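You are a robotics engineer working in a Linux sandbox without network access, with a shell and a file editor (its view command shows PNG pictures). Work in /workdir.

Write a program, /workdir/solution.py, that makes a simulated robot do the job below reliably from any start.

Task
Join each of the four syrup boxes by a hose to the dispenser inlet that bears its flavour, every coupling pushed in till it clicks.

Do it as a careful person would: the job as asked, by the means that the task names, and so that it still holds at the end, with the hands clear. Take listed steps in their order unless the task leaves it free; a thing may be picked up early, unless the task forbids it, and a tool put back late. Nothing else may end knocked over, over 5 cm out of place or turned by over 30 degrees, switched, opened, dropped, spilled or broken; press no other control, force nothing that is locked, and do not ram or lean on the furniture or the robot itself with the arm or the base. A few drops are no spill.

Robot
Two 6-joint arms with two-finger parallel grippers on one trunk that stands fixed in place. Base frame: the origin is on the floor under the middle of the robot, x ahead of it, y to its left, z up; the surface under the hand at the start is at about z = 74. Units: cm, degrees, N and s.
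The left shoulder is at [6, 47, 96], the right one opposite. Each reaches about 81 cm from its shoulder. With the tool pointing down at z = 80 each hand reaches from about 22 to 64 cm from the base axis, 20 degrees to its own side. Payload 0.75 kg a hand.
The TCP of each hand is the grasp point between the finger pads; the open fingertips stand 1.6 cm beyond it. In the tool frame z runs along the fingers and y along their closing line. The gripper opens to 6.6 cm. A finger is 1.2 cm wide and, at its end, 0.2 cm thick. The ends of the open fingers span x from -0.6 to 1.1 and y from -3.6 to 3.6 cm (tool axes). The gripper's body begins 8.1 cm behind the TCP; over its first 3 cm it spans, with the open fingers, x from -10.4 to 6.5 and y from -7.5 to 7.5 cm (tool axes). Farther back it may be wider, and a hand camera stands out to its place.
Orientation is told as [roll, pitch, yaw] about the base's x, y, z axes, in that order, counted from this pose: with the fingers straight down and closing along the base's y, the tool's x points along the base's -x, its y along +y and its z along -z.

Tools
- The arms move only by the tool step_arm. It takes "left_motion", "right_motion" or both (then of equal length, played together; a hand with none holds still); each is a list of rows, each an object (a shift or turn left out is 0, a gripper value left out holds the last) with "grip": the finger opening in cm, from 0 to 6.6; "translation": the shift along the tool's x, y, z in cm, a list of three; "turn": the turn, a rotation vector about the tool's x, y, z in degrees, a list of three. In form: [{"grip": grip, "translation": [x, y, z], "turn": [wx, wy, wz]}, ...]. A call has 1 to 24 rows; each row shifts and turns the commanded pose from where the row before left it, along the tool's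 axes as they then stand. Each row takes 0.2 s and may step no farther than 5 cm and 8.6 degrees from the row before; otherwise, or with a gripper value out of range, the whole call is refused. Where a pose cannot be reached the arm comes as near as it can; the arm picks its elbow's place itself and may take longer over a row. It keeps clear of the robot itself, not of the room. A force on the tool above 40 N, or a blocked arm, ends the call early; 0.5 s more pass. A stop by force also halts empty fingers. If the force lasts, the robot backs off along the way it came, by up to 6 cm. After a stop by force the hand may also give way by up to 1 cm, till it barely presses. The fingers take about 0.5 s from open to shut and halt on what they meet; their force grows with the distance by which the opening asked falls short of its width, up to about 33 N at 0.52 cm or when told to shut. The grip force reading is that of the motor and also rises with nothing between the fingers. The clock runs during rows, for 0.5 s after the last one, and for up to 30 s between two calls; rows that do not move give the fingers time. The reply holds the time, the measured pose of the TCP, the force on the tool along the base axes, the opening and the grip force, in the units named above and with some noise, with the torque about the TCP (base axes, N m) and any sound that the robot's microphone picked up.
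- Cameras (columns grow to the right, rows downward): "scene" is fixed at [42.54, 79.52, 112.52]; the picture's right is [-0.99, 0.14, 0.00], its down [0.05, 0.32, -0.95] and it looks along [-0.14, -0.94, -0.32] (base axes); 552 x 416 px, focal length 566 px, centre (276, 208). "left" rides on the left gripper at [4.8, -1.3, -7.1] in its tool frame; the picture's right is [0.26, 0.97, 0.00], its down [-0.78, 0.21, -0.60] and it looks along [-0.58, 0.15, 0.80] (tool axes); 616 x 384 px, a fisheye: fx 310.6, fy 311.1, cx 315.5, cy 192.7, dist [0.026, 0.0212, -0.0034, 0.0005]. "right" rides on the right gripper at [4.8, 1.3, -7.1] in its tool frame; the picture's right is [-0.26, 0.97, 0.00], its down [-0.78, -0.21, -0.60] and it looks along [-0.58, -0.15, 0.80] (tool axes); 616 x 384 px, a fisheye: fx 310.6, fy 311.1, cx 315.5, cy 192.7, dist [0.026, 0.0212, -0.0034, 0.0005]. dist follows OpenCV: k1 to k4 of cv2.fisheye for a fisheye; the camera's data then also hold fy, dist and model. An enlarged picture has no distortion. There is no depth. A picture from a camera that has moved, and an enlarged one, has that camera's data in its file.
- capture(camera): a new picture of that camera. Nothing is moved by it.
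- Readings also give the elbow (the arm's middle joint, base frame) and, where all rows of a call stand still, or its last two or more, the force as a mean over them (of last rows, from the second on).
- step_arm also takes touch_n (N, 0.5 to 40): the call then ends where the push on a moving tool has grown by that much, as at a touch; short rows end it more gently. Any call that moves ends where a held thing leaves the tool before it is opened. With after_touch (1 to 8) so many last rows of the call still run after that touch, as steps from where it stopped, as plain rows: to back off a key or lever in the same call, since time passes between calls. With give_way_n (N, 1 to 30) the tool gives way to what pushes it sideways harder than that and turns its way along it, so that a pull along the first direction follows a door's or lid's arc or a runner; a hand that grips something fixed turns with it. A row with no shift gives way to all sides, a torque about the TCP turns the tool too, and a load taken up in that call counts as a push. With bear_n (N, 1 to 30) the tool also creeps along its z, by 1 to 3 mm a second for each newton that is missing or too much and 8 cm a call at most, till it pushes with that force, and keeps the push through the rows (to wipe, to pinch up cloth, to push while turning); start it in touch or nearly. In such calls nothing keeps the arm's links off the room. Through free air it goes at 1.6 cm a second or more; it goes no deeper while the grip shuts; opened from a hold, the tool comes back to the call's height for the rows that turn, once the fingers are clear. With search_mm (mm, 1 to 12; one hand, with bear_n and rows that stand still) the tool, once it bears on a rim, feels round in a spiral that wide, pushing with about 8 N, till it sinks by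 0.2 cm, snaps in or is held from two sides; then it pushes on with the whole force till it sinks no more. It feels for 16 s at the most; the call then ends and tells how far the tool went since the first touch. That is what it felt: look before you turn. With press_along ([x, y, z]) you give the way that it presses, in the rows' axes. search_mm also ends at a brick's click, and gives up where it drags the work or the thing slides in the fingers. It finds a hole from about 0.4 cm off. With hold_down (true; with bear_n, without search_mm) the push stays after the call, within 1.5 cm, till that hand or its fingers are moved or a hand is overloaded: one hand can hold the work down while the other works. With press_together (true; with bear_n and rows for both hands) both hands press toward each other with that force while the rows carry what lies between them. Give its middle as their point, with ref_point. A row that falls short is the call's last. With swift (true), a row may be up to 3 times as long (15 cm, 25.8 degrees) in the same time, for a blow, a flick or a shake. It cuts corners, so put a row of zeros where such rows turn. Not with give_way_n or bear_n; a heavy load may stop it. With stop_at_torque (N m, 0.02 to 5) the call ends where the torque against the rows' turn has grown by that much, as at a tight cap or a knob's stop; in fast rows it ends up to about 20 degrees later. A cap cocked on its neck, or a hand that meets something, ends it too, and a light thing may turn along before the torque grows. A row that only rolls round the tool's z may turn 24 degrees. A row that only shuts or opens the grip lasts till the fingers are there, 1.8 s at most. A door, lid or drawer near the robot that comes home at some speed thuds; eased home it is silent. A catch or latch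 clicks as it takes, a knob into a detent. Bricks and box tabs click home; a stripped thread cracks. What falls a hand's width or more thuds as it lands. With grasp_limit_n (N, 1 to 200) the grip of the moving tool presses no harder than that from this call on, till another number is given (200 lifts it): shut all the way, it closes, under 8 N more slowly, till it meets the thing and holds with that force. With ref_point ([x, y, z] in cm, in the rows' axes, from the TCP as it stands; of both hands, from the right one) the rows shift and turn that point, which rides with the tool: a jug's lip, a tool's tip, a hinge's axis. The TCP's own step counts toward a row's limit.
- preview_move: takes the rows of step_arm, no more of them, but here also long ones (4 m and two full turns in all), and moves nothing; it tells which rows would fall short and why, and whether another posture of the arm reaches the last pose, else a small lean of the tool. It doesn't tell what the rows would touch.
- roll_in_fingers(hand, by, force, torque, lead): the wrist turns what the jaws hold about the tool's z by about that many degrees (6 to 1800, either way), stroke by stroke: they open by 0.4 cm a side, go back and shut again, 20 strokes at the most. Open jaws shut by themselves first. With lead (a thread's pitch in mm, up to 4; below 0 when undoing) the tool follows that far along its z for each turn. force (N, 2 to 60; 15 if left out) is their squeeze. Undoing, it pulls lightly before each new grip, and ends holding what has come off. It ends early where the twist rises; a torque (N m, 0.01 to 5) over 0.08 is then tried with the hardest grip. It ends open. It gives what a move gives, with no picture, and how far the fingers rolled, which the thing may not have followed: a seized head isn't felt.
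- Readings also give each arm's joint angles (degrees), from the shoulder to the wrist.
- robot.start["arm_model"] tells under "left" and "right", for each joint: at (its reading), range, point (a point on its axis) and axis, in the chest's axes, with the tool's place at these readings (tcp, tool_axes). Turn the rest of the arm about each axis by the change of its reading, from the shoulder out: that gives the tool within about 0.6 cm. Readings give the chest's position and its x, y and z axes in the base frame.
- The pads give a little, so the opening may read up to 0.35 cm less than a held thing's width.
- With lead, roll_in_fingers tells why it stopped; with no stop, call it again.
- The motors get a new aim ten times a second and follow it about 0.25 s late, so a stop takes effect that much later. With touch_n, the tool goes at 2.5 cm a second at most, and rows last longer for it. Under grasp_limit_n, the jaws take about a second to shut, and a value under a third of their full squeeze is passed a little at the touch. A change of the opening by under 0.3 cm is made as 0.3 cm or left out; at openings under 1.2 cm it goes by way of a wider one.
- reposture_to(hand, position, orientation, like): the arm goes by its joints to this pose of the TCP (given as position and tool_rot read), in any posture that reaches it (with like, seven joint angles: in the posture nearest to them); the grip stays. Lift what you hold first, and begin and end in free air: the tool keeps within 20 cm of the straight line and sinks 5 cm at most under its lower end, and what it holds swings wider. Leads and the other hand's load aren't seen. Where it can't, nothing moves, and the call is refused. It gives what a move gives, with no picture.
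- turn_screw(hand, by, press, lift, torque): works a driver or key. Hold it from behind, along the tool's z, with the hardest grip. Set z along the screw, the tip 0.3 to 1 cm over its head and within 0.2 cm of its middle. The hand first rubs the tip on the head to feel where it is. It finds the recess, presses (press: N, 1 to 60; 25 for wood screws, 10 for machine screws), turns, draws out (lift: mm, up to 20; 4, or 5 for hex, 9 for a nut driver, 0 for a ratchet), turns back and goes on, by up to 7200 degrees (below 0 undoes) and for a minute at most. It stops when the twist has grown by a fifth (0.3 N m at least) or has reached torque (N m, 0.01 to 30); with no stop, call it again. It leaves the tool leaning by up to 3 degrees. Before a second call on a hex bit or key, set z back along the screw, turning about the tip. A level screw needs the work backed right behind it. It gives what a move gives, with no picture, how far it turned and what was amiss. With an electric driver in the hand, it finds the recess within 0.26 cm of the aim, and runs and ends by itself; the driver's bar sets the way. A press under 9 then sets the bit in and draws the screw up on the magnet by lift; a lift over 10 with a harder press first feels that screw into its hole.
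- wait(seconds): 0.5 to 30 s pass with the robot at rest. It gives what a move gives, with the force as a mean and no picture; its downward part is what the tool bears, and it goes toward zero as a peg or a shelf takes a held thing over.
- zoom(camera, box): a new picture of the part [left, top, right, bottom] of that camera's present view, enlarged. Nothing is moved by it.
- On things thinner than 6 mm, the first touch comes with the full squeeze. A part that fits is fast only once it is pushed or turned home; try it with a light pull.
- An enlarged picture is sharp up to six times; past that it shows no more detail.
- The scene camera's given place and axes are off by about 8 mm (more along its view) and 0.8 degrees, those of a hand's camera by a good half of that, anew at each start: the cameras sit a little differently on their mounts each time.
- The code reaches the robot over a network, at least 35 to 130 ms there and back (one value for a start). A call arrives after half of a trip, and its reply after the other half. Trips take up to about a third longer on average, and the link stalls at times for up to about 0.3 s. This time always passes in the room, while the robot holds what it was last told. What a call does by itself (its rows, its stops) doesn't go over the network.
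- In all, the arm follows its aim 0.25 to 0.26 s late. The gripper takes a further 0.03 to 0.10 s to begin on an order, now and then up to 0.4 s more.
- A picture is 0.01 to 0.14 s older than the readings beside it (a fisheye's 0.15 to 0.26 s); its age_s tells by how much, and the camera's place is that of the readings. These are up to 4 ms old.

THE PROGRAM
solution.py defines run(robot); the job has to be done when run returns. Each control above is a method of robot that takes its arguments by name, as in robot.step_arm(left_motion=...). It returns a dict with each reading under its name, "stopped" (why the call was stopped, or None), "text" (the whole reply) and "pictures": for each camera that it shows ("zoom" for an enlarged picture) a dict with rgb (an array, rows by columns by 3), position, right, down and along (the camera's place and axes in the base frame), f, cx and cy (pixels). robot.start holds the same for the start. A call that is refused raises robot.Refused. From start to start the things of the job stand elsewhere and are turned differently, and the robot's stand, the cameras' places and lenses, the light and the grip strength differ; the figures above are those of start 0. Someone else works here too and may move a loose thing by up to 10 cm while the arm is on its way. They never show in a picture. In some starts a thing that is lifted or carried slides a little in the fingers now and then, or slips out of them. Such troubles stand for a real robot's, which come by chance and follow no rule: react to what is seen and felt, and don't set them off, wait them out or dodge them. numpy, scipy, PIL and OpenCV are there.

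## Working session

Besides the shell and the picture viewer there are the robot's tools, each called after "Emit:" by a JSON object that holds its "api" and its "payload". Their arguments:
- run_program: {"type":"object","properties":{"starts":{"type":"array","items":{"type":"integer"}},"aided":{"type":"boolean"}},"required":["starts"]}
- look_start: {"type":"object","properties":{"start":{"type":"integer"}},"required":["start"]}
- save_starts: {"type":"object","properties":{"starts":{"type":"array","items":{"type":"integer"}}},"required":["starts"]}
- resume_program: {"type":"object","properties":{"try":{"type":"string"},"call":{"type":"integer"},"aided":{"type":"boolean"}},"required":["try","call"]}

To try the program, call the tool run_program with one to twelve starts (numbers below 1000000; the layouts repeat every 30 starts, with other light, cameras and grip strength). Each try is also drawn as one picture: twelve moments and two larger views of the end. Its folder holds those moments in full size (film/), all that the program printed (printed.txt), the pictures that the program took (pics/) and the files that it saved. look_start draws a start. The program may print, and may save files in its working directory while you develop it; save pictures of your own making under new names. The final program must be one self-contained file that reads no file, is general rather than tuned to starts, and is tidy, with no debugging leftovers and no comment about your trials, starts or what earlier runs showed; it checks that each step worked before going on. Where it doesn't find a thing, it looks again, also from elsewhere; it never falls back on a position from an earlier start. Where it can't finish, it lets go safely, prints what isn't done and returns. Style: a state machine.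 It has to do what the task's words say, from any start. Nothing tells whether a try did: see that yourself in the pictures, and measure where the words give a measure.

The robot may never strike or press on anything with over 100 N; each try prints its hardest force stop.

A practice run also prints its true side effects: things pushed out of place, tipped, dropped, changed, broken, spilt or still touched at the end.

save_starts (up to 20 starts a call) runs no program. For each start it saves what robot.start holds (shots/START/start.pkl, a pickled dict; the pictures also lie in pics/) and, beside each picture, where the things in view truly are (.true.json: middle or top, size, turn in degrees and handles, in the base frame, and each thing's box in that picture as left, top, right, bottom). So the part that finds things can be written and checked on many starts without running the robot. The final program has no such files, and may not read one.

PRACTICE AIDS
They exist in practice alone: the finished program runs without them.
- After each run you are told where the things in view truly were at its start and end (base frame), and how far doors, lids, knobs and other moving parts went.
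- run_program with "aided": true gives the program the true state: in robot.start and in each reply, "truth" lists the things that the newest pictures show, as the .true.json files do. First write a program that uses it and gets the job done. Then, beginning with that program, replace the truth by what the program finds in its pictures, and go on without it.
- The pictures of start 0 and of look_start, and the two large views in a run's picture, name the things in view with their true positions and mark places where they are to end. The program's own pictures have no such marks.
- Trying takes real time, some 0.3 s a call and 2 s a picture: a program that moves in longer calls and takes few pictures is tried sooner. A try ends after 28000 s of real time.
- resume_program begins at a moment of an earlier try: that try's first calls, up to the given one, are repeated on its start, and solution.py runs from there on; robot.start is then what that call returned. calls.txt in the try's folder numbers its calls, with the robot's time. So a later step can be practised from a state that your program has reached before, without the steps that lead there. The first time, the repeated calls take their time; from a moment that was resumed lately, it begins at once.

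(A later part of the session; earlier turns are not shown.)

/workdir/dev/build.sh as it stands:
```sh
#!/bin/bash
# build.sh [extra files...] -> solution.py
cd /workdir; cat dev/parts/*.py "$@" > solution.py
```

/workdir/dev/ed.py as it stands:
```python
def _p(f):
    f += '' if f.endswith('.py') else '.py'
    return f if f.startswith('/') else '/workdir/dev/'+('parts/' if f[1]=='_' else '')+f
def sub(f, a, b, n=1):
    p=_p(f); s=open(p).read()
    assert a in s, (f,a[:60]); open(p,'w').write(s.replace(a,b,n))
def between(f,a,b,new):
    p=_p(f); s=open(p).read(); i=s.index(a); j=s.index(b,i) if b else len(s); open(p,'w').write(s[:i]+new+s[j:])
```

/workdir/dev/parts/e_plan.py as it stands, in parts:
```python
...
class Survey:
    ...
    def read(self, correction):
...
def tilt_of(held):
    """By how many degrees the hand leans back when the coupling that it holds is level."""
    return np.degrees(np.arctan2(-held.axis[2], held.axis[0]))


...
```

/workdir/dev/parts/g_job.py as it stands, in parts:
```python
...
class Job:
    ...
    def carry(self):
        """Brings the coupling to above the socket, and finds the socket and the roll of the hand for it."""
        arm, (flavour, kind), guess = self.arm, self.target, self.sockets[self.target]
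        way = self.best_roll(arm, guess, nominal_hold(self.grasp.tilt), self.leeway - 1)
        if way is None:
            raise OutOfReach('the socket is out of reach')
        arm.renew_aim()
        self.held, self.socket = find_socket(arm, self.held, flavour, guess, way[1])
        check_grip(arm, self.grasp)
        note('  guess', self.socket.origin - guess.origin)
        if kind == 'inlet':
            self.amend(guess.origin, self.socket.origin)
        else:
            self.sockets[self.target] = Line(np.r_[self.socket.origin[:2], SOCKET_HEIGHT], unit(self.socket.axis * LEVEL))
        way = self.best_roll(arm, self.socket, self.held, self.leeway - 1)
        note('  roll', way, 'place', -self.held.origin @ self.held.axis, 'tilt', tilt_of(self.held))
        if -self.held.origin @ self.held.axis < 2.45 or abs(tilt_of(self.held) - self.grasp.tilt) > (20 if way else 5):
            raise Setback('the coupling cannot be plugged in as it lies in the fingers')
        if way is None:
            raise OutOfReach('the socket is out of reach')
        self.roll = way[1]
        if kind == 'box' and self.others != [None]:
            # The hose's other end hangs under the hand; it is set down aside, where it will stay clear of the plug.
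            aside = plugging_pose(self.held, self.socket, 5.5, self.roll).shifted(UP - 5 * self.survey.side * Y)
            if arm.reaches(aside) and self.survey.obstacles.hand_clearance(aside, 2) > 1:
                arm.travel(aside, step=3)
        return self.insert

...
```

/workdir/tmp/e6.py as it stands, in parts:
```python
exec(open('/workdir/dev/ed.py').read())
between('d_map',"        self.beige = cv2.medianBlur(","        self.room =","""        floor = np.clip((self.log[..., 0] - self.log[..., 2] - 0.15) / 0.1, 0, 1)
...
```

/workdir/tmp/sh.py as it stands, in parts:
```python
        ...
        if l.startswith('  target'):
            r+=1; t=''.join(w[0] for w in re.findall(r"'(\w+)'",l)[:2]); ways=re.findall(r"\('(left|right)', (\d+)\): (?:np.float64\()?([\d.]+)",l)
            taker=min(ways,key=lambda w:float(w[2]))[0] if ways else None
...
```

Emit:
{"api": "run_program", "payload": {"starts": [63,80,81,73,92,87], "aided": true}}

```text
start 63: the program ran to its end; ended at 1603 s after 1223 calls; force stops 0; side effects: none; picture: runs/055_start63/film.png
truly, at the start (base frame, cm): syrup hose middle [31.1, 27.1, 75.0]; hose coupling middle [29.2, 11.9, 75.0], turned -171.0 degrees; hose coupling middle [35.4, 11.8, 74.9], turned -166.0 degrees; syrup hose middle [38.1, 25.9, 75.4]; hose coupling middle [49.8, 15.9, 74.9], turned 44.0 degrees; hose coupling middle [53.1, 20.9, 75.0], turned 53.0 degrees; syrup hose middle [46.1, -28.8, 74.5]; hose coupling middle [33.9, -18.2, 74.9], turned -144.0 degrees; hose coupling middle [39.0, -14.3, 74.9], turned -143.0 degrees; syrup hose middle [52.0, -28.3, 77.9]; hose coupling middle [45.8, -14.8, 74.9], turned 15.0 degrees; hose coupling middle [52.0, -13.1, 74.9], turned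 13.0 degrees; drip mat middle [44.1, -3.4, 74.2], turned -88.0 degrees; mint syrup box middle [67.1, -23.7, 79.7], turned -89.0 degrees; syrup dispenser middle [67.9, -5.0, 89.0], turned -90.0 degrees; peach syrup box middle [65.3, -40.5, 79.7], turned -96.0 degrees
truly, at the end (base frame, cm): syrup hose middle [40.0, 3.5, 76.0]; hose coupling middle [54.8, 14.5, 78.2], turned -77.0 degrees; hose coupling middle [54.9, -7.5, 78.1], turned 86.0 degrees; syrup hose middle [40.0, 11.5, 76.7]; hose coupling middle [54.9, -2.5, 78.2], turned -90.0 degrees; hose coupling middle [52.8, 28.5, 78.2], turned -73.0 degrees; syrup hose middle [41.0, -10.3, 77.1]; hose coupling middle [54.1, -23.9, 78.2], turned 86.0 degrees; hose coupling middle [54.9, 2.4, 78.2], turned 90.0 degrees; syrup hose middle [39.3, -26.0, 76.9]; hose coupling middle [54.8, -12.5, 78.2], turned 90.0 degrees; hose coupling middle [52.4, -39.2, 78.2], turned 83.0 degrees; peach syrup box middle [65.3, -40.5, 79.7], turned -96.0 degrees; lemon syrup box middle [65.1, 32.6, 79.7], turned -72.0 degrees
rounds 21 setbacks 1 plugged 8

start 80: the program ran to its end; ended at 1500 s after 1188 calls; force stops 0; side effects: none; picture: runs/055_start80/film.png
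truly, at the start (base frame, cm): syrup hose middle [29.5, 35.6, 75.0]; hose coupling middle [28.2, 20.6, 74.9], turned 3.0 degrees; hose coupling middle [32.1, 19.2, 75.0], turned -35.0 degrees; syrup hose middle [31.6, 34.0, 74.7]; hose coupling middle [38.7, 20.2, 74.9], turned 39.0 degrees; hose coupling middle [42.3, 22.0, 74.9], turned 31.0 degrees; syrup hose middle [33.2, -26.1, 74.5]; hose coupling middle [29.3, -10.5, 74.9], turned -178.0 degrees; hose coupling middle [35.7, -10.2, 74.9], turned -179.0 degrees; syrup hose middle [44.8, -22.0, 74.5]; hose coupling middle [41.1, -6.3, 74.9], turned -179.0 degrees; hose coupling middle [47.5, -6.1, 74.9], turned -180.0 degrees; drip mat middle [38.5, 4.7, 74.2], turned -82.0 degrees; grape syrup box middle [61.5, 25.0, 79.7], turned -93.0 degrees; mint syrup box middle [62.9, -15.0, 79.7], turned -90.0 degrees; lemon syrup box middle [61.7, 42.0, 79.7], turned -75.0 degrees
truly, at the end (base frame, cm): syrup hose middle [36.4, 13.9, 76.3]; hose coupling middle [48.5, 25.6, 78.2], turned 93.0 degrees; hose coupling middle [49.8, 2.6, 78.2], turned -123.0 degrees; syrup hose middle [36.8, 22.4, 77.3]; hose coupling middle [49.2, 38.7, 78.2], turned 159.0 degrees; hose coupling middle [49.9, 7.5, 78.2], turned 90.0 degrees; syrup hose middle [37.1, -0.8, 77.0]; hose coupling middle [49.9, -14.9, 78.2], turned -79.0 degrees; hose coupling middle [49.8, 12.5, 78.2], turned 88.0 degrees; syrup hose middle [36.9, -14.3, 76.6]; hose coupling middle [48.7, -28.2, 78.2], turned 74.0 degrees; hose coupling middle [50.0, -2.5, 78.2], turned 90.0 degrees; lemon syrup box middle [61.7, 42.0, 79.7], turned -75.0 degrees; peach syrup box middle [61.3, -31.4, 79.7], turned -104.0 degrees; grape syrup box middle [61.5, 25.0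, 79.7], turned -93.0 degrees
rounds 22 setbacks 2 plugged 8

start 81: the program ran to its end; ended at 1139 s after 901 calls; force stops 0; side effects: none; picture: runs/055_start81/film.png
truly, at the start (base frame, cm): syrup hose middle [33.4, 19.6, 74.5]; hose coupling middle [27.0, 4.8, 74.9], turned 167.0 degrees; hose coupling middle [33.3, 3.5, 74.9], turned 165.0 degrees; syrup hose middle [44.0, 20.4, 74.5]; hose coupling middle [39.3, 5.0, 74.9], turned 173.0 degrees; hose coupling middle [45.6, 4.3, 74.9], turned 171.0 degrees; syrup hose middle [35.7, -39.9, 74.7]; hose coupling middle [28.5, -26.2, 74.9], turned 16.0 degrees; hose coupling middle [30.4, -24.7, 74.9], turned -24.0 degrees; syrup hose middle [41.6, -36.4, 74.7]; hose coupling middle [38.5, -20.5, 74.9], turned 0.0 degrees; hose coupling middle [44.8, -20.7, 74.9], turned -1.0 degrees; peach syrup box middle [60.3, -41.3, 79.7], turned -106.0 degrees; mint syrup box middle [61.6, -23.8, 79.7], turned -90.0 degrees; drip mat middle [40.8, -6.8, 74.2], turned -91.0 degrees; syrup dispenser middle [62.9, -5.0, 89.0], turned -90.0 degrees
truly, at the end (base frame, cm): syrup hose middle [36.8, 3.6, 76.0]; hose coupling middle [49.7, 14.6, 78.2], turned 92.0 degrees; hose coupling middle [49.8, -7.4, 78.2], turned 122.0 degrees; syrup hose middle [36.8, 12.8, 77.5]; hose coupling middle [49.8, 28.5, 78.2], turned 124.0 degrees; hose coupling middle [49.9, -2.4, 78.2], turned 89.0 degrees; syrup hose middle [35.9, -9.9, 77.2]; hose coupling middle [48.7, -23.8, 78.2], turned -89.0 degrees; hose coupling middle [49.9, 2.5, 78.2], turned 90.0 degrees; syrup hose middle [35.0, -24.0, 77.4]; hose coupling middle [47.7, -37.7, 78.2], turned -105.0 degrees; hose coupling middle [49.8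, -12.5, 78.2], turned -90.0 degrees; peach syrup box middle [60.3, -41.3, 79.7], turned -106.0 degrees; lemon syrup box middle [62.9, 28.5, 79.7], turned -90.0 degrees; mint syrup box middle [61.7, -23.8, 79.7], turned -90.0 degrees
rounds 17 setbacks 2 plugged 8

start 73: the program ran to its end; ended at 1044 s after 788 calls; force stops 0; side effects: none; picture: runs/055_start73/film.png
truly, at the start (base frame, cm): syrup hose middle [26.3, 17.8, 74.5]; hose coupling middle [23.9, 1.8, 74.9], turned -179.0 degrees; hose coupling middle [30.3, 2.1, 74.9], turned 180.0 degrees; syrup hose middle [38.6, 19.1, 74.5]; hose coupling middle [34.1, 3.6, 74.9], turned 174.0 degrees; hose coupling middle [40.5, 3.1, 74.9], turned 172.0 degrees; syrup hose middle [32.6, -40.4, 74.7]; hose coupling middle [24.1, -26.2, 74.9], turned 24.0 degrees; hose coupling middle [30.0, -25.1, 74.9], turned -50.0 degrees; syrup hose middle [40.0, -37.4, 74.7]; hose coupling middle [36.4, -22.4, 74.9], turned 177.0 degrees; hose coupling middle [42.7, -20.9, 74.9], turned -179.0 degrees; peach syrup box middle [54.7, -42.9, 79.7], turned -91.0 degrees; mint syrup box middle [57.9, -30.0, 79.7], turned -90.0 degrees; drip mat middle [33.3, -10.0, 74.2], turned -81.0 degrees; syrup dispenser middle [57.9, -10.0, 89.0], turned -90.0 degrees
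truly, at the end (base frame, cm): syrup hose middle [31.9, -1.2, 75.9]; hose coupling middle [44.8, 9.9, 78.2], turned -91.0 degrees; hose coupling middle [44.9, -12.4, 78.2], turned -100.0 degrees; syrup hose middle [30.1, 7.2, 77.4]; hose coupling middle [41.1, 23.8, 78.2], turned 92.0 degrees; hose coupling middle [44.9, -7.5, 78.2], turned 90.0 degrees; syrup hose middle [32.3, -15.7, 77.0]; hose coupling middle [44.9, -29.9, 78.2], turned -90.0 degrees; hose coupling middle [45.0, -2.5, 78.2], turned 66.0 degrees; syrup hose middle [28.7, -29.2, 76.4]; hose coupling middle [44.8, -17.5, 78.2], turned 87.0 degrees; hose coupling middle [41.7, -42.6, 78.2], turned -87.0 degrees; peach syrup box middle [54.7, -42.9, 79.7], turned -91.0 degrees; lemon syrup box middle [54.0, 23.8, 79.7], turned -90.0 degrees; mint syrup box middle [57.9, -30.0, 79.7], turned -90.0 degrees; drip mat middle [33.2, -9.6, 74.2], turned -81.0 degrees
rounds 15 setbacks 0 plugged 8

start 92: the program ran to its end; ended at 969 s after 767 calls; force stops 0; side effects: none; picture: runs/055_start92/film.png
truly, at the start (base frame, cm): syrup hose middle [22.4, 23.3, 73.7]; hose coupling middle [24.6, 8.3, 75.1], turned -5.0 degrees; hose coupling middle [27.5, 8.3, 74.9], turned 21.0 degrees; syrup hose middle [41.8, 23.3, 74.5]; hose coupling middle [40.3, 7.4, 74.9], turned 5.0 degrees; hose coupling middle [44.4, 7.7, 74.9], turned -177.0 degrees; syrup hose middle [27.9, -35.7, 74.5]; hose coupling middle [28.0, -19.9, 74.9], turned -14.0 degrees; hose coupling middle [32.0, -20.3, 74.9], turned 177.0 degrees; syrup hose middle [45.3, -29.3, 74.5]; hose coupling middle [39.0, -14.3, 74.9], turned -166.0 degrees; hose coupling middle [44.0, -13.5, 74.9], turned -163.0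 degrees; drip mat middle [38.3, -4.4, 74.2], turned -94.0 degrees; mint syrup box middle [61.4, -23.5, 79.7], turned -90.0 degrees; syrup dispenser middle [62.9, -5.0, 89.0], turned -90.0 degrees
truly, at the end (base frame, cm): syrup hose middle [34.8, 3.5, 75.9]; hose coupling middle [49.2, 15.2, 78.2], turned 89.0 degrees; hose coupling middle [49.8, -7.5, 78.1], turned 85.0 degrees; syrup hose middle [36.5, 13.1, 77.8]; hose coupling middle [48.9, 29.4, 78.2], turned 94.0 degrees; hose coupling middle [49.9, -2.5, 78.2], turned 89.0 degrees; syrup hose middle [36.9, -10.0, 76.4]; hose coupling middle [48.3, -23.5, 78.2], turned -89.0 degrees; hose coupling middle [50.0, 2.5, 78.2], turned -87.0 degrees; syrup hose middle [36.2, -24.8, 77.5]; hose coupling middle [49.1, -39.1, 78.2], turned 76.0 degrees; hose coupling middle [49.9, -12.5, 78.2], turned 82.0 degrees; peach syrup box middle [61.9, -42.1, 79.7], turned -103.0 degrees; lemon syrup box middle [62.0, 29.3, 79.7], turned -91.0 degrees; mint syrup box middle [61.4, -23.5, 79.7], turned -90.0 degrees
rounds 14 setbacks 1 plugged 8

start 87: the program ran to its end; ended at 1039 s after 844 calls; force stops 0; side effects: none; picture: runs/055_start87/film.png
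truly, at the start (base frame, cm): syrup hose middle [37.4, 38.1, 74.7]; hose coupling middle [27.9, 24.6, 74.9], turned 154.0 degrees; hose coupling middle [34.0, 22.8, 74.9], turned -34.0 degrees; syrup hose middle [45.2, 40.3, 74.7]; hose coupling middle [38.9, 25.7, 74.9], turned -10.0 degrees; hose coupling middle [45.1, 24.0, 74.9], turned -10.0 degrees; syrup hose middle [34.2, -18.7, 74.5]; hose coupling middle [29.0, -3.5, 74.9], turned -173.0 degrees; hose coupling middle [34.8, -2.6, 74.9], turned -175.0 degrees; syrup hose middle [46.8, -18.9, 74.5]; hose coupling middle [41.8, -3.5, 74.9], turned -171.0 degrees; hose coupling middle [48.0, -2.8, 74.9], turned 4.0 degrees; drip mat middle [38.7, 9.6, 74.2], turned -96.0 degrees; grape syrup box middle [61.5, 30.4, 79.7], turned -87.0 degrees; mint syrup box middle [62.5, -10.8, 79.7], turned -90.0 degrees; lemon syrup box middle [60.6, 44.0, 79.7], turned -89.0 degrees
truly, at the end (base frame, cm): syrup hose middle [36.2, 18.0, 76.1]; hose coupling middle [48.4, 29.7, 78.2], turned -164.0 degrees; hose coupling middle [49.9, 7.6, 78.2], turned 97.0 degrees; syrup hose middle [38.9, 28.2, 76.7]; hose coupling middle [49.8, 12.5, 78.2], turned 92.0 degrees; hose coupling middle [49.8, 44.2, 78.2], turned 92.0 degrees; syrup hose middle [41.9, 1.9, 78.2]; hose coupling middle [49.6, -11.0, 78.1], turned -83.0 degrees; hose coupling middle [49.9, 17.5, 78.2], turned -85.0 degrees; syrup hose middle [35.4, -10.4, 76.2]; hose coupling middle [49.9, 2.5, 78.2], turned 91.0 degrees; hose coupling middle [49.9, -23.5, 78.2], turned 85.0 degrees; lemon syrup box middle [62.9, 44.4, 79.7], turned -90.0 degrees; grape syrup box middle [61.5, 30.4, 79.7], turned -87.0 degrees; drip mat middle [38.7, 9.7, 74.2],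 turned -96.0 degrees
rounds 15 setbacks 1 plugged 8
```

```bash
cd /workdir; python3 dev/sum.py 055
```

```text
== 055_start63
 | gb m3 L TUG#3 | gb m4 L OK(16,14) | gi m4 L TUG#44 | mb m4 R TUG#50 | mb m7 R OK | mi m25 R TUG#75 | gi m19 L TUG#81 | gi m22 L TUG#86 | gi m21 R !!press coupling does not click #166 | gi m31 R OK | mi m26 R pivot OK | lb m5 L OK | li m29 L shift | li m18 R OK | pb m6 R OK | pi m29 R TUG#280 | pi m28 R WRONG#285 OK || PAIRS ['grb gri', 'leb lei', 'mib mii', 'peb pei'] #308
== 055_start73
 | gb m11 L TUG#3 | gb m15 L OK | mb m2 R TUG#26 | mb m16 R OK | mi m22 R TUG#49 | gi m23 R pivot OK | mi m25 R OK | lb m0 L OK | li m11 L shift | li m35 L OK | pb m4 R OK | pi m6 R OK || PAIRS ['grb gri', 'leb lei', 'mib mii', 'peb pei'] #190
== 055_start80
 | mb m6 R TUG#3 | mb m1 R !!pick stopped in row 7 (right hand): held thi #12 | mb m8 R p2.9 OK | gb m3 L TUG#35 | gb m11 L TUG#40 | gb m11 L TUG#45 | gb m9 L OK | gi m7 L TUG#68 | mi m15 L pivot OK | gi m4 L TUG#97 | gi m28 L TUG#102 | gi m21 L p3.9 OK | pb m4 R OK | pi m12 R TUG#147 | pi m32 R OK | lb m2 L OK | li m17 L TUG#190 | li m48 L !!carry coupling cannot plugged in as it lies  #202 | li m49 L OK || PAIRS ['grb gri', 'leb lei', 'mib mii', 'peb pei'] #226
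== 055_start81
 | gb m9 L TUG#3 | gb m14 L !!pick stopped in row 7 (left hand): held thin #12 | gb m13 L p2.9 OK | mb m5 R TUG#36 | mb m8 R OK | mi m24 R TUG#64 | gi m26 R pivot OK | mi m17 R pivot OK | lb m5 L OK | li m19 L p2.9 OK | pb m5 R OK | pi m2 R TUG#182 !!draw_free hose caught #186 | pi m16 R TUG#187 | pi m31 R OK || PAIRS ['grb gri', 'leb lei', 'mib mii', 'peb pei'] #220
== 055_start87
 | mb m7 R TUG#3 | mb m7 R OK | gb m7 L TUG#31 | gb m8 L OK | gi m33 L TUG#55 | mi m26 R TUG#61 | mi m32 L OK | gi m26 L OK | pb m4 R OK | pi m16 R p2.9 OK | lb m5 L !!press stopped in row 6 (left hand): held thi #176 OK(26,14) | li m18 L pivot OK || PAIRS ['grb gri', 'leb lei', 'mib mii', 'peb pei'] #206
== 055_start92
 | gb m14 L OK | mb m10 R TUG#24 | mb m10 R OK | gi m2 L TUG#51 ? | gi m27 L shift | gi m36 R OK | mi m28 R OK | lb m4 L !!pick stopped in row 5 (left hand): held thin #103 | lb m4 L OK | li m19 L p3.9 OK | pb m6 R OK | pi m26 R pivot OK || PAIRS ['grb gri', 'leb lei', 'mib mii', 'peb pei'] #188
```

```bash
cd /workdir; cp -r dev/parts dev/parts_055; awk '/#9[1-9]$|#1[0-6][0-9]$/' runs/055_start63/log.txt | grep -E "target|plan|guess|roll|socket|straight|SETB|stroke" | cut -c1-150 | sed 's/np.float64//g' | head -64; echo; awk '/#1[67][0-9]$|#18[0-5]$/' runs/055_start87/log.txt | grep -E "target|plan|guess|roll|socket|straight|SETB|stroke|STOP|open|^\[" | cut -c1-150 | sed 's/np.float64//g' | head -60
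```

```text
  target ('grape', 'inlet') {('right', 25): 0.6, ('right', 35): 0.1} 1 #91
  plan 0.00 right L([ 45.34 -17.61  74.9 ] [-0.61  0.79  0.  ]) Grasp(place=3.3, tilt=35, roll=0, opening=3.4, backward=False, on_hose=False, deeper=0
  guess [-0.06  0.2   0.46] #98
  roll ((0.0), (0.0)) place 3.88 tilt 49.23 #98
  socket L([55.41 -5.91 78.39] [ 1.    0.05 -0.  ]) 0.95 tip -2.80 1.17 [-1.02 -0.21] #103
  socket L([55.41 -5.91 78.39] [ 1.    0.05 -0.  ]) 0.00 tip -1.77 0.19 [-0.06  0.07] #106
  socket L([55.41 -5.91 78.39] [ 1.    0.05 -0.  ]) 0.00 tip 1.11 0.56 [-8.61 -3.04] #109
  socket L([55.36 -5.87 78.4 ] [ 1.    0.05 -0.  ]) 0.00 tip -0.15 0.78 [0.13 0.41] #112
  socket L([54.17 -5.98 78.32] [ 1.    0.05 -0.  ]) 0.13 tip 0.00 0.18 [6.38 1.98] #116
  socket L([55.41 -5.91 78.39] [ 1.    0.05 -0.  ]) 0.00 tip 0.21 1.12 [-0.73  0.59] #119
   straight 3 0.43 0.21 [-4.3 -5.8  3.8] #119
   straight 6 1.49 1.07 [-5.3 -5.6  3.6] #119
  socket L([55.41 -5.91 78.39] [ 1.    0.05 -0.  ]) 0.00 tip 1.49 1.07 [-0.89  0.61] #122
   stroke -6 8 -0.14 1.78 [ 5.5  7.7 -5.3] 1 #122
  socket L([55.55 -5.91 78.4 ] [ 0.99  0.05 -0.14]) 0.00 tip -2.60 0.38 [ 0.13 -0.26] #125
  socket L([55.41 -5.91 78.39] [ 1.    0.05 -0.  ]) 0.00 tip -0.93 0.44 [-0.53  1.26] #128
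  socket L([54.12 -5.86 78.37] [ 1.    0.05 -0.  ]) 0.00 tip -0.89 0.59 [0.48 0.53] #131
  socket L([55.22 -5.91 78.19] [ 1.    0.05 -0.  ]) 0.80 tip -0.45 0.30 [ 0.05 -0.12] #135
  socket L([55.22 -5.91 78.19] [ 1.    0.05 -0.  ]) 0.00 tip 0.27 0.35 [-2.49 -1.08] #138
  socket L([55.3  -5.92 78.07] [ 1.    0.05 -0.  ]) 0.74 tip -0.14 0.18 [-0.09  0.01] #142
   straight 3 0.51 1.04 [-1.3 -0.2 -2.7] #142
  socket L([55.3  -5.92 78.07] [ 1.    0.05 -0.  ]) 0.00 tip 0.51 1.04 [-1.18  0.05] #145
   stroke -6 8 -1.07 1.84 [ 5.   7.1 -4.3] 1 #145
  socket L([55.19 -5.84 78.02] [ 1.    0.04 -0.01]) 0.88 tip -2.59 0.57 [1.54 0.28] #148
  socket L([55.19 -5.84 78.02] [ 1.    0.04 -0.01]) 0.00 tip -1.73 0.13 [0.03 0.12] #151
  socket L([55.19 -5.84 78.02] [ 1.    0.04 -0.01]) 0.00 tip -0.97 1.00 [-0.29  0.49] #154
  socket L([55.19 -5.84 78.02] [ 1.    0.04 -0.01]) 0.00 tip -0.40 0.46 [0.17 0.23] #157
  socket L([55.19 -5.92 78.08] [ 1.    0.04 -0.01]) 0.85 tip -0.31 0.18 [0.37 0.16] #160
  socket L([55.19 -5.91 78.08] [ 1.    0.04 -0.01]) 0.86 tip -0.28 0.16 [0.34 0.15] #163
   straight 3 0.90 0.82 [-3.3 -3.2  3.5] #163
  socket L([55.19 -5.91 78.08] [ 1.    0.04 -0.01]) 0.00 tip 0.90 0.82 [-0.61  0.27] #166
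   stroke -6 8 -0.74 1.71 [ 4.   6.4 -4.7] 1 #166
SETBACK press the coupling does not click #166
  target ('grape', 'inlet') {('right', 25): 1.7, ('right', 35): 2.5} 1 #167
  plan 0.00 right L([ 41.94 -18.89  74.9 ] [-0.38  0.92  0.  ]) Grasp(place=3.3, tilt=25, roll=0, opening=3.4, backward=False, on_hose=False, deeper=0

[816] pick #161
  opening 1.66 #162
[829] carry #162
  guess [-0.85  1.01 -0.05] #165
  roll ((0.308641975308642), (10.0)) place 3.12 tilt 24.34 #165
[843] insert #165
[850] press #166
  socket L([49.11 44.55 78.07] [ 1.    0.06 -0.  ]) 0.91 tip -2.46 0.19 [-0.09  0.05] #168
  socket L([49.1  44.51 78.08] [ 1.    0.06 -0.01]) 0.94 tip -1.72 0.14 [-0.22  0.14] #170
  socket L([49.05 44.48 78.1 ] [ 1.    0.06 -0.01]) 0.95 tip -1.12 0.18 [-0.12 -0.1 ] #172
  socket L([49.08 44.43 78.07] [ 1.    0.06 -0.01]) 0.97 tip -0.46 0.04 [-0.01 -0.  ] #174
   straight 3 0.25 0.09 [-7.1  0.8  0.1] #174
   straight 6 0.41 0.09 [-12.2   1.    2.7] #174
   straight 9 0.77 0.09 [-11.1   0.4   2.6] #174
  socket L([49.12 44.39 78.08] [ 1.    0.06 -0.01]) 0.87 tip 0.72 0.05 [-0.27 -0.45] #176
   stroke 12 8 1.02 0.20 [-12.1   1.4   2.4] 3 #176
   stroke 12 -8 1.36 0.14 [ 1.2 -2.  -6.6] 3 #176
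   stroke 12 8 1.52 0.17 [-15.8   1.3   4.5] 3 #176
   stroke 12 -8 1.85 0.19 [ 1.2 -2.5 -6.7] 3 #176
   stroke 14 8 2.12 0.24 [-15.    2.    2.1] 3 #176
   stroke 14 -8 2.26 0.15 [ 0.9 -2.2 -7.9] 3 #176
   stroke 14 8 2.28 0.28 [-9.6  1.9 -0.2] 3 #176
   stroke 14 -8 2.31 0.16 [-1.6 -2.3 -6.4] 3 #176
   stroke 16 8 2.36 0.29 [-13.5   2.3  -2.5] 3 #176
   stroke 16 -8 2.40 0.17 [-0.1 -3.1 -7.1] 3 #176
   stroke 16 8 2.44 0.33 [-10.    2.5  -2.6] 3 #176
   stroke 16 -8 2.48 0.17 [  0.8  -0.9 -10.9] 3 #176
   stroke 18 8 2.58 0.42 [-9.6  2.6 -3.9] 3 #176
   stroke 18 -8 2.55 0.19 [  1.1  -1.9 -10.3] 3 #176
   stroke 18 8 2.64 0.46 [-8.2  2.4 -4.8] 3 #176
   stroke 18 -8 2.66 0.24 [  2.2  -1.9 -10.7] 3 #176
   stroke 20 8 2.70 0.42 [-12.7   3.9  -4.2] 3 #176
   stroke 20 -8 2.83 0.23 [  2.6  -1.7 -12.1] 3 #176
STOP left stopped in row 6 (left hand): the held thing left the tool; the commanded pose is now the measured one [49.68 43.58 81.01] [50.35 43.4  81.8
SETBACK press stopped in row 6 (left hand): the held thing left the tool; the commanded pose is now the measured one #176
[893] regrip #176
  opening 1.66 #178
  socket L([50.8  44.78 78.13] [ 1.    0.06 -0.01]) 0.94 tip 1.22 0.04 [-2.14  1.53] #181
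[909] press #181
   stroke 12 8 1.57 0.24 [-10.    1.6  -5.5] 3 #181
   stroke 12 -8 1.82 0.19 [  0.6  -1.5 -12.6] 3 #181
   stroke 12 8 1.93 0.26 [-14.9   1.7  -2. ] 3 #181
   stroke 12 -8 1.98 0.08 [-4.6 -1.3 -7.2] 3 #181
   stroke 14 8 2.05 0.36 [-17.    2.   -3.1] 4 #181
[920] release #181
[922] look #181
[932] choose #182
  target ('lemon', 'inlet') {('left', 25): 0.0, ('left', 35): 0.2} 1 #182
  plan 0.00 left L([46.99 55.19 74.9 ] [-0.71 -0.71  0.  ]) Grasp(place=3.3, tilt=0, roll=-18, opening=3.4, backward=False, on_hose=False, deeper=0) l
[932] go_to_coupling #183
[942] pick #185
```

```bash
cd /workdir; python3 - <<'E'
exec(open('/workdir/dev/ed.py').read())
sub('g_job','''        if -self.held.origin @ self.held.axis < 2.45 or abs(tilt_of(self.held) - self.grasp.tilt) > (20 if way else 5):
''','''        tilt = tilt_of(self.held)
        if -self.held.origin @ self.held.axis < 2.45 or tilt > 45 or way is None and abs(tilt - self.grasp.tilt) > 5:
''')
E
dev/build.sh dev/dbg.py
```

```text
(no output)
```

Emit:
{"api": "run_program", "payload": {"starts": [65,78,70,79,74,61,82], "aided": true}}

```text
start 65: the program ran to its end; ended at 1039 s after 846 calls; force stops 0; side effects: none; picture: runs/056_start65/film.png
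truly, at the start (base frame, cm): syrup hose middle [26.8, 31.1, 74.5]; hose coupling middle [31.0, 15.5, 74.9], turned -152.0 degrees; hose coupling middle [36.7, 18.5, 74.9], turned -153.0 degrees; syrup hose middle [41.7, 27.3, 74.5]; hose coupling middle [39.3, 11.0, 74.9], turned 16.0 degrees; hose coupling middle [45.5, 12.5, 74.9], turned -167.0 degrees; syrup hose middle [31.2, -29.6, 74.5]; hose coupling middle [27.1, -13.6, 74.9], turned -172.0 degrees; hose coupling middle [33.2, -14.1, 74.9], turned -175.0 degrees; syrup hose middle [44.2, -28.3, 74.5]; hose coupling middle [37.8, -13.7, 74.9], turned -169.0 degrees; hose coupling middle [43.3, -12.0, 74.9], turned -170.0 degrees; drip mat middle [39.8, -0.2, 74.2], turned -101.0 degrees; grape syrup box middle [62.0, 18.6, 79.7], turned -90.0 degrees; syrup dispenser middle [62.9, 0.0, 89.0], turned -90.0 degrees; lemon syrup box middle [61.7, 33.4, 79.7], turned -91.0 degrees
truly, at the end (base frame, cm): syrup hose middle [36.2, 7.8, 76.3]; hose coupling middle [49.1, 18.6, 78.2], turned -91.0 degrees; hose coupling middle [49.9, -2.4, 78.2], turned 90.0 degrees; syrup hose middle [35.7, 18.9, 76.4]; hose coupling middle [49.9, 2.5, 78.2], turned -90.0 degrees; hose coupling middle [48.7, 33.6, 78.2], turned 93.0 degrees; syrup hose middle [36.2, -5.0, 76.9]; hose coupling middle [47.9, -19.5, 78.2], turned 86.0 degrees; hose coupling middle [49.9, 7.5, 78.2], turned 85.0 degrees; syrup hose middle [34.5, -19.3, 76.8]; hose coupling middle [49.9, -7.5, 78.2], turned 91.0 degrees; hose coupling middle [48.1, -33.7, 78.2], turned 83.0 degrees; peach syrup box middle [61.0, -35.1, 79.7], turned -96.0 degrees; lemon syrup box middle [61.7, 33.4, 79.7], turned -91.0 degrees
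rounds 17 setbacks 2 plugged 8

start 78: the program ran to its end; ended at 1060 s after 837 calls; force stops 0; side effects: none; picture: runs/056_start78/film.png
truly, at the start (base frame, cm): syrup hose middle [26.4, 27.9, 74.5]; hose coupling middle [28.9, 12.0, 74.9], turned -160.0 degrees; hose coupling middle [34.9, 14.2, 74.9], turned -160.0 degrees; syrup hose middle [45.2, 29.0, 74.5]; hose coupling middle [40.2, 13.6, 74.9], turned 172.0 degrees; hose coupling middle [46.6, 12.9, 74.9], turned 170.0 degrees; syrup hose middle [30.8, -25.6, 74.5]; hose coupling middle [27.0, -9.9, 74.9], turned -179.0 degrees; hose coupling middle [33.4, -9.7, 74.9], turned -180.0 degrees; syrup hose middle [39.3, -27.6, 74.5]; hose coupling middle [37.5, -11.6, 74.9], turned 174.0 degrees; hose coupling middle [43.8, -12.1, 74.9], turned 173.0 degrees; drip mat middle [39.0, -0.3, 74.2], turned -88.0 degrees; grape syrup box middle [62.8, 20.3, 79.7], turned -88.0 degrees; syrup dispenser middle [62.9, 0.0, 89.0], turned -90.0 degrees; mint syrup box middle [61.4, -20.8, 79.7], turned -90.0 degrees
truly, at the end (base frame, cm): syrup hose middle [36.8, 8.5, 76.3]; hose coupling middle [49.8, 19.8, 78.2], turned -89.0 degrees; hose coupling middle [50.0, -2.5, 78.2], turned 104.0 degrees; syrup hose middle [38.9, 17.9, 76.7]; hose coupling middle [49.9, 2.5, 78.2], turned -91.0 degrees; hose coupling middle [49.8, 33.4, 78.2], turned -96.0 degrees; syrup hose middle [36.7, -5.8, 76.9]; hose coupling middle [48.6, -20.8, 78.2], turned -86.0 degrees; hose coupling middle [50.0, 7.5, 78.2], turned 87.0 degrees; syrup hose middle [35.4, -20.5, 76.5]; hose coupling middle [50.0, -7.5, 78.2], turned 87.0 degrees; hose coupling middle [49.8, -33.5, 78.2], turned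 -87.0 degrees; peach syrup box middle [62.9, -33.5, 79.7], turned -90.0 degrees; lemon syrup box middle [62.9, 33.5, 79.7], turned -90.0 degrees
rounds 15 setbacks 0 plugged 8

start 70: the program ran to its end; ended at 1111 s after 899 calls; force stops 0; side effects: none; picture: runs/056_start70/film.png
truly, at the start (base frame, cm): syrup hose middle [23.5, 16.7, 74.5]; hose coupling middle [21.3, 0.8, 74.9], turned -178.0 degrees; hose coupling middle [27.6, 1.1, 74.9], turned -180.0 degrees; syrup hose middle [37.2, 19.4, 74.5]; hose coupling middle [34.0, 3.6, 74.9], turned 179.0 degrees; hose coupling middle [40.4, 3.6, 74.9], turned 177.0 degrees; syrup hose middle [25.1, -42.8, 74.7]; hose coupling middle [22.8, -26.5, 74.9], turned -2.0 degrees; hose coupling middle [29.4, -27.7, 74.9], turned -1.0 degrees; syrup hose middle [32.8, -36.8, 74.7]; hose coupling middle [33.5, -21.0, 74.9], turned -18.0 degrees; hose coupling middle [39.9, -21.9, 74.9], turned 164.0 degrees; mint syrup box middle [57.9, -30.0, 79.7], turned -90.0 degrees; peach syrup box middle [57.9, -43.5, 79.7], turned -90.0 degrees; drip mat middle [35.6, -10.0, 74.2], turned -91.0 degrees; grape syrup box middle [56.7, 10.2, 79.7], turned -91.0 degrees
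truly, at the end (base frame, cm): syrup hose middle [31.5, -1.2, 76.0]; hose coupling middle [43.7, 10.5, 78.2], turned -91.0 degrees; hose coupling middle [44.9, -12.5, 78.2], turned -94.0 degrees; syrup hose middle [30.7, 7.3, 77.5]; hose coupling middle [42.5, 23.6, 78.2], turned 102.0 degrees; hose coupling middle [44.8, -7.5, 78.2], turned 90.0 degrees; syrup hose middle [31.5, -16.5, 77.0]; hose coupling middle [44.9, -30.0, 78.2], turned -90.0 degrees; hose coupling middle [45.0, -2.5, 78.2], turned -83.0 degrees; syrup hose middle [32.5, -30.4, 76.6]; hose coupling middle [44.9, -43.5, 78.2], turned -90.0 degrees; hose coupling middle [44.9, -17.5, 78.2], turned -82.0 degrees; peach syrup box middle [57.9, -43.5, 79.7], turned -90.0 degrees; mint syrup box middle [57.9, -30.0, 79.7], turned -90.0 degrees; lemon syrup box middle [55.6, 23.7, 79.7], turned -90.0 degrees; drip mat middle [35.6, -9.9, 74.2], turned -91.0 degrees
rounds 17 setbacks 1 plugged 8

start 79: the program ran to its end; ended at 1217 s after 941 calls; force stops 0; side effects: none; picture: runs/056_start79/film.png
truly, at the start (base frame, cm): syrup hose middle [31.4, 28.3, 74.5]; hose coupling middle [24.3, 13.8, 74.9], turned 162.0 degrees; hose coupling middle [30.5, 12.1, 74.9], turned 166.0 degrees; syrup hose middle [39.8, 26.4, 74.7]; hose coupling middle [36.4, 10.6, 74.9], turned -3.0 degrees; hose coupling middle [42.3, 10.5, 74.9], turned -3.0 degrees; syrup hose middle [25.0, -27.5, 74.5]; hose coupling middle [20.9, -11.9, 74.9], turned -177.0 degrees; hose coupling middle [27.2, -11.6, 74.9], turned -179.0 degrees; syrup hose middle [40.9, -29.6, 74.5]; hose coupling middle [34.1, -15.7, 74.9], turned -156.0 degrees; hose coupling middle [39.9, -13.1, 74.9],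 turned -158.0 degrees; mint syrup box middle [57.9, -20.0, 79.7], turned -90.0 degrees; peach syrup box middle [55.0, -33.5, 79.7], turned -87.0 degrees; drip mat middle [35.1, 1.3, 74.2], turned -90.0 degrees; syrup dispenser middle [57.9, 0.0, 89.0], turned -90.0 degrees
truly, at the end (base frame, cm): syrup hose middle [31.9, 8.8, 76.3]; hose coupling middle [44.9, 20.0, 78.2], turned 114.0 degrees; hose coupling middle [44.8, -2.4, 78.2], turned 94.0 degrees; syrup hose middle [31.7, 16.4, 77.6]; hose coupling middle [43.7, 32.3, 78.2], turned -75.0 degrees; hose coupling middle [44.9, 2.5, 78.2], turned -82.0 degrees; syrup hose middle [32.2, -5.8, 76.8]; hose coupling middle [44.9, -19.9, 78.2], turned -89.0 degrees; hose coupling middle [44.9, 7.5, 78.2], turned 89.0 degrees; syrup hose middle [30.2, -20.3, 77.6]; hose coupling middle [41.9, -34.2, 78.2], turned 87.0 degrees; hose coupling middle [44.8, -7.5, 78.2], turned -81.0 degrees; peach syrup box middle [55.0, -33.5, 79.7], turned -87.0 degrees; lemon syrup box middle [56.2, 36.1, 79.7], turned -73.0 degrees; grape syrup box middle [57.9, 20.0, 79.7], turned -90.0 degrees; mint syrup box middle [58.0, -20.0, 79.7], turned -90.0 degrees
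rounds 18 setbacks 3 plugged 8

start 74: the program ran to its end; ended at 949 s after 779 calls; force stops 1, the hardest at 47 N; side effects: none; picture: runs/056_start74/film.png
truly, at the start (base frame, cm): syrup hose middle [32.7, 28.4, 74.8]; hose coupling middle [28.6, 13.8, 74.9], turned 180.0 degrees; hose coupling middle [34.1, 11.6, 74.9], turned -166.0 degrees; syrup hose middle [37.8, 24.6, 74.5]; hose coupling middle [41.7, 8.9, 74.9], turned 29.0 degrees; hose coupling middle [47.4, 11.7, 74.9], turned -157.0 degrees; syrup hose middle [33.8, -31.3, 74.7]; hose coupling middle [27.4, -16.8, 74.9], turned 13.0 degrees; hose coupling middle [32.9, -15.0, 74.9], turned 13.0 degrees; syrup hose middle [41.8, -29.2, 74.5]; hose coupling middle [40.1, -13.2, 74.9], turned 177.0 degrees; hose coupling middle [46.4, -13.7, 74.9], turned 173.0 degrees; drip mat middle [40.3, -1.2, 74.2], turned -90.0 degrees; mint syrup box middle [62.5, -20.7, 79.7], turned -90.0 degrees; syrup dispenser middle [62.9, 0.0, 89.0], turned -90.0 degrees; peach syrup box middle [60.7, -34.7, 79.7], turned -94.0 degrees
truly, at the end (base frame, cm): syrup hose middle [36.8, 8.6, 76.3]; hose coupling middle [49.9, 20.0, 78.2], turned 95.0 degrees; hose coupling middle [49.8, -2.5, 78.2], turned 94.0 degrees; syrup hose middle [38.3, 17.7, 76.7]; hose coupling middle [49.8, 2.5, 78.2], turned 92.0 degrees; hose coupling middle [48.6, 33.4, 78.2], turned 91.0 degrees; syrup hose middle [36.7, -6.1, 77.1]; hose coupling middle [49.5, -20.7, 78.2], turned 60.0 degrees; hose coupling middle [49.8, 7.5, 78.2], turned 87.0 degrees; syrup hose middle [37.2, -19.9, 76.7]; hose coupling middle [49.8, -7.6, 78.2], turned 91.0 degrees; hose coupling middle [49.6, -33.1, 78.2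], turned 83.0 degrees; lemon syrup box middle [61.6, 33.0, 79.7], turned -92.0 degrees; peach syrup box middle [62.6, -34.2, 79.7], turned -95.0 degrees
rounds 15 setbacks 1 plugged 8

start 61: the program ran to its end; ended at 954 s after 735 calls; force stops 0; side effects: none; picture: runs/056_start61/film.png
truly, at the start (base frame, cm): syrup hose middle [29.7, 13.8, 74.5]; hose coupling middle [27.5, -2.1, 74.9], turned -178.0 degrees; hose coupling middle [33.9, -1.8, 74.9], turned -180.0 degrees; syrup hose middle [46.6, 16.6, 74.5]; hose coupling middle [39.8, 2.2, 74.9], turned 161.0 degrees; hose coupling middle [45.9, 0.3, 74.9], turned 161.0 degrees; syrup hose middle [29.7, -43.1, 74.8]; hose coupling middle [27.9, -26.8, 74.9], turned -3.0 degrees; hose coupling middle [33.9, -27.7, 74.9], turned -14.0 degrees; syrup hose middle [38.3, -37.2, 74.5]; hose coupling middle [40.9, -20.9, 74.9], turned 164.0 degrees; hose coupling middle [47.0, -24.0, 74.9], turned 160.0 degrees; drip mat middle [40.5, -11.6, 74.2], turned -89.0 degrees; peach syrup box middle [62.9, -43.5, 79.7], turned -90.0 degrees; mint syrup box middle [61.9, -29.8, 79.7], turned -93.0 degrees; grape syrup box middle [62.9, 8.9, 79.7], turned -90.0 degrees
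truly, at the end (base frame, cm): syrup hose middle [36.8, -1.5, 76.0]; hose coupling middle [49.9, 9.1, 78.2], turned -106.0 degrees; hose coupling middle [49.9, -12.4, 78.2], turned 108.0 degrees; syrup hose middle [35.8, 7.5, 76.4]; hose coupling middle [49.8, -7.5, 78.2], turned 89.0 degrees; hose coupling middle [49.2, 24.2, 78.2], turned 98.0 degrees; syrup hose middle [36.3, -15.0, 77.0]; hose coupling middle [48.9, -29.2, 78.2], turned -88.0 degrees; hose coupling middle [49.8, -2.5, 78.2], turned 90.0 degrees; syrup hose middle [35.4, -30.7, 76.4]; hose coupling middle [49.9, -17.5, 78.2], turned 88.0 degrees; hose coupling middle [50.0, -43.5, 78.2], turned -87.0 degrees; peach syrup box middle [62.9, -43.5, 79.7], turned -90.0 degrees; mint syrup box middle [61.9, -29.9, 79.7], turned -93.0 degrees; drip mat middle [40.3, -11.2, 74.2], turned -90.0 degrees; lemon syrup box middle [62.1, 25.6, 79.7], turned -84.0 degrees
rounds 13 setbacks 0 plugged 8

start 82: the program ran to its end; ended at 1354 s after 1081 calls; force stops 0; side effects: none; picture: runs/056_start82/film.png
truly, at the start (base frame, cm): syrup hose middle [40.3, 31.7, 74.5]; hose coupling middle [32.7, 17.5, 74.9], turned 162.0 degrees; hose coupling middle [38.8, 15.6, 74.9], turned 160.0 degrees; syrup hose middle [50.8, 29.9, 74.5]; hose coupling middle [45.5, 14.7, 74.9], turned 171.0 degrees; hose coupling middle [51.9, 13.8, 74.9], turned 169.0 degrees; syrup hose middle [44.3, -35.4, 74.7]; hose coupling middle [40.6, -19.7, 74.9], turned 2.0 degrees; hose coupling middle [46.9, -19.4, 74.9], turned 2.0 degrees; syrup hose middle [46.9, -27.1, 74.5]; hose coupling middle [44.0, -11.2, 74.9], turned 177.0 degrees; hose coupling middle [50.4, -11.3, 74.9], turned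 178.0 degrees; drip mat middle [45.2, -0.9, 74.2], turned -84.0 degrees; mint syrup box middle [65.9, -19.6, 79.7], turned -92.0 degrees; syrup dispenser middle [67.9, 0.0, 89.0], turned -90.0 degrees; grape syrup box middle [67.9, 20.0, 79.7], turned -90.0 degrees
truly, at the end (base frame, cm): syrup hose middle [41.8, 8.8, 76.5]; hose coupling middle [54.8, 20.0, 78.2], turned -91.0 degrees; hose coupling middle [54.9, -2.4, 78.2], turned -94.0 degrees; syrup hose middle [41.5, 17.7, 77.3]; hose coupling middle [54.2, 33.2, 78.2], turned -111.0 degrees; hose coupling middle [54.8, 2.6, 78.2], turned 87.0 degrees; syrup hose middle [40.4, -20.5, 76.5]; hose coupling middle [54.9, -7.5, 78.2], turned 90.0 degrees; hose coupling middle [54.9, -33.5, 78.2], turned 74.0 degrees; syrup hose middle [40.9, -4.7, 77.0]; hose coupling middle [52.9, -19.1, 78.2], turned -79.0 degrees; hose coupling middle [54.8, 7.5, 78.2], turned 88.0 degrees
rounds 22 setbacks 2 plugged 8
```

```bash
cd /workdir; python3 dev/sum.py 056
```

```text
== 056_start61
 | gb m11 L TUG#3 | gb m11 L OK | mb m1 R TUG#34 | mb m10 R OK | gi m29 R pivot OK | mi m20 R p2.9 OK | lb m3 L OK | li m19 L TUG#130 | li m24 R OK | pb m4 R OK | pi m32 R OK || PAIRS ['grb gri', 'leb lei', 'mib mii', 'peb pei'] #199
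== 056_start65
 | mb m9 R TUG#3 | mb m12 R OK | gb m7 L TUG#28 | gb m3 L OK | mi m26 R shift | mi m33 L OK | gi m23 L p3.9 OK | pb m4 R OK | pi m31 R TUG#117 | pi m19 R pivot !!pick finger has come down on something #126 | pi m17 R pivot !!pick finger has come down on something #131 | pi m14 R p2.9 OK | lb m3 L OK | li m23 L TUG#174 | li m19 L OK || PAIRS ['grb gri', 'leb lei', 'mib mii', 'peb pei'] #203
== 056_start70
 | gb m14 L TUG#3 | gb m15 L pivot OK | mb m2 R TUG#33 | mb m5 R OK | mi m2 R TUG#57 ? | gi m22 R pivot OK | mi m8 R !!go_to_coupling coupling does not lie open wh #86 | mi m9 R TUG#87 | mi m11 R p3.9 OK | lb m1 L OK | li m10 L shift | li m22 R p2.9 OK(13,12) | pb m12 R OK | pi m22 R OK || PAIRS ['grb gri', 'leb lei', 'mib mii', 'peb pei'] #213
== 056_start74
 | mb m3 R TUG#3 | mb m11 R OK | gb m1 L TUG#29 | gb m6 L OK | mi m25 R shift | mi m36 L OK | gi m19 L p3.9 OK | pb m3 R OK | pi m7 R TUG#123 | pi m25 R !!go_to_coupling stopped in row 11 (right hand #130 | pi m23 R p2.9 OK | lb m4 L OK | li m26 L OK || PAIRS ['grb gri', 'leb lei', 'mib mii', 'peb pei'] #193
== 056_start78
 | mb m8 R TUG#3 | mb m13 R OK | gb m8 L TUG#30 | gb m9 L OK | mi m21 L shift p3.3b | mi m36 L OK | gi m10 L pivot p4.1 OK | pb m4 R OK | pi m13 R TUG#134 | pi m34 R OK | lb m3 L TUG#160 | lb m4 L OK | li m22 L pivot OK(17,14) || PAIRS ['grb gri', 'leb lei', 'mib mii', 'peb pei'] #223
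== 056_start79
 | mb m16 R TUG#3 | mb m16 R pivot OK | gb m4 L TUG#28 | gb m15 L OK | gi m27 L TUG#51 | mi m29 R OK | gi m24 L pivot p4.1 OK | pb m0 R OK | pi m14 R pivot OK | lb m16 L OK | li m12 L shift p2.2 !!go_to_coupling coupling does not lie open wh #185 | li m20 L TUG#186 | li m25 L !!carry coupling cannot plugged in as it lies  #198 | li m12 L !!carry stopped in row 4 (left hand): held thi #203 | li m12 L pivot OK || PAIRS ['grb gri', 'leb lei', 'mib mii', 'peb pei'] #233
== 056_start82
 | mb m4 R TUG#3 | mb m4 R OK | mi m27 R TUG#27 | gb m7 L TUG#33 | gb m10 L OK | mi m21 R shift | mi m26 L OK | gi m27 L shift | gi m19 R OK | pb m4 R OK | pi m28 R TUG#137 | pi m40 R OK | lb m4 L OK | li m25 L TUG#181 | li m9 L shift p2.2 !!pick coupling does not lie open where it was #191 | li m18 L TUG#192 | li m2 L TUG#197 !!go_to_coupling hoses no longer lie as they d #199 | li m3 L TUG#200 | li m29 L OK || PAIRS ['grb gri', 'leb lei', 'mib mii', 'peb pei'] #227
```

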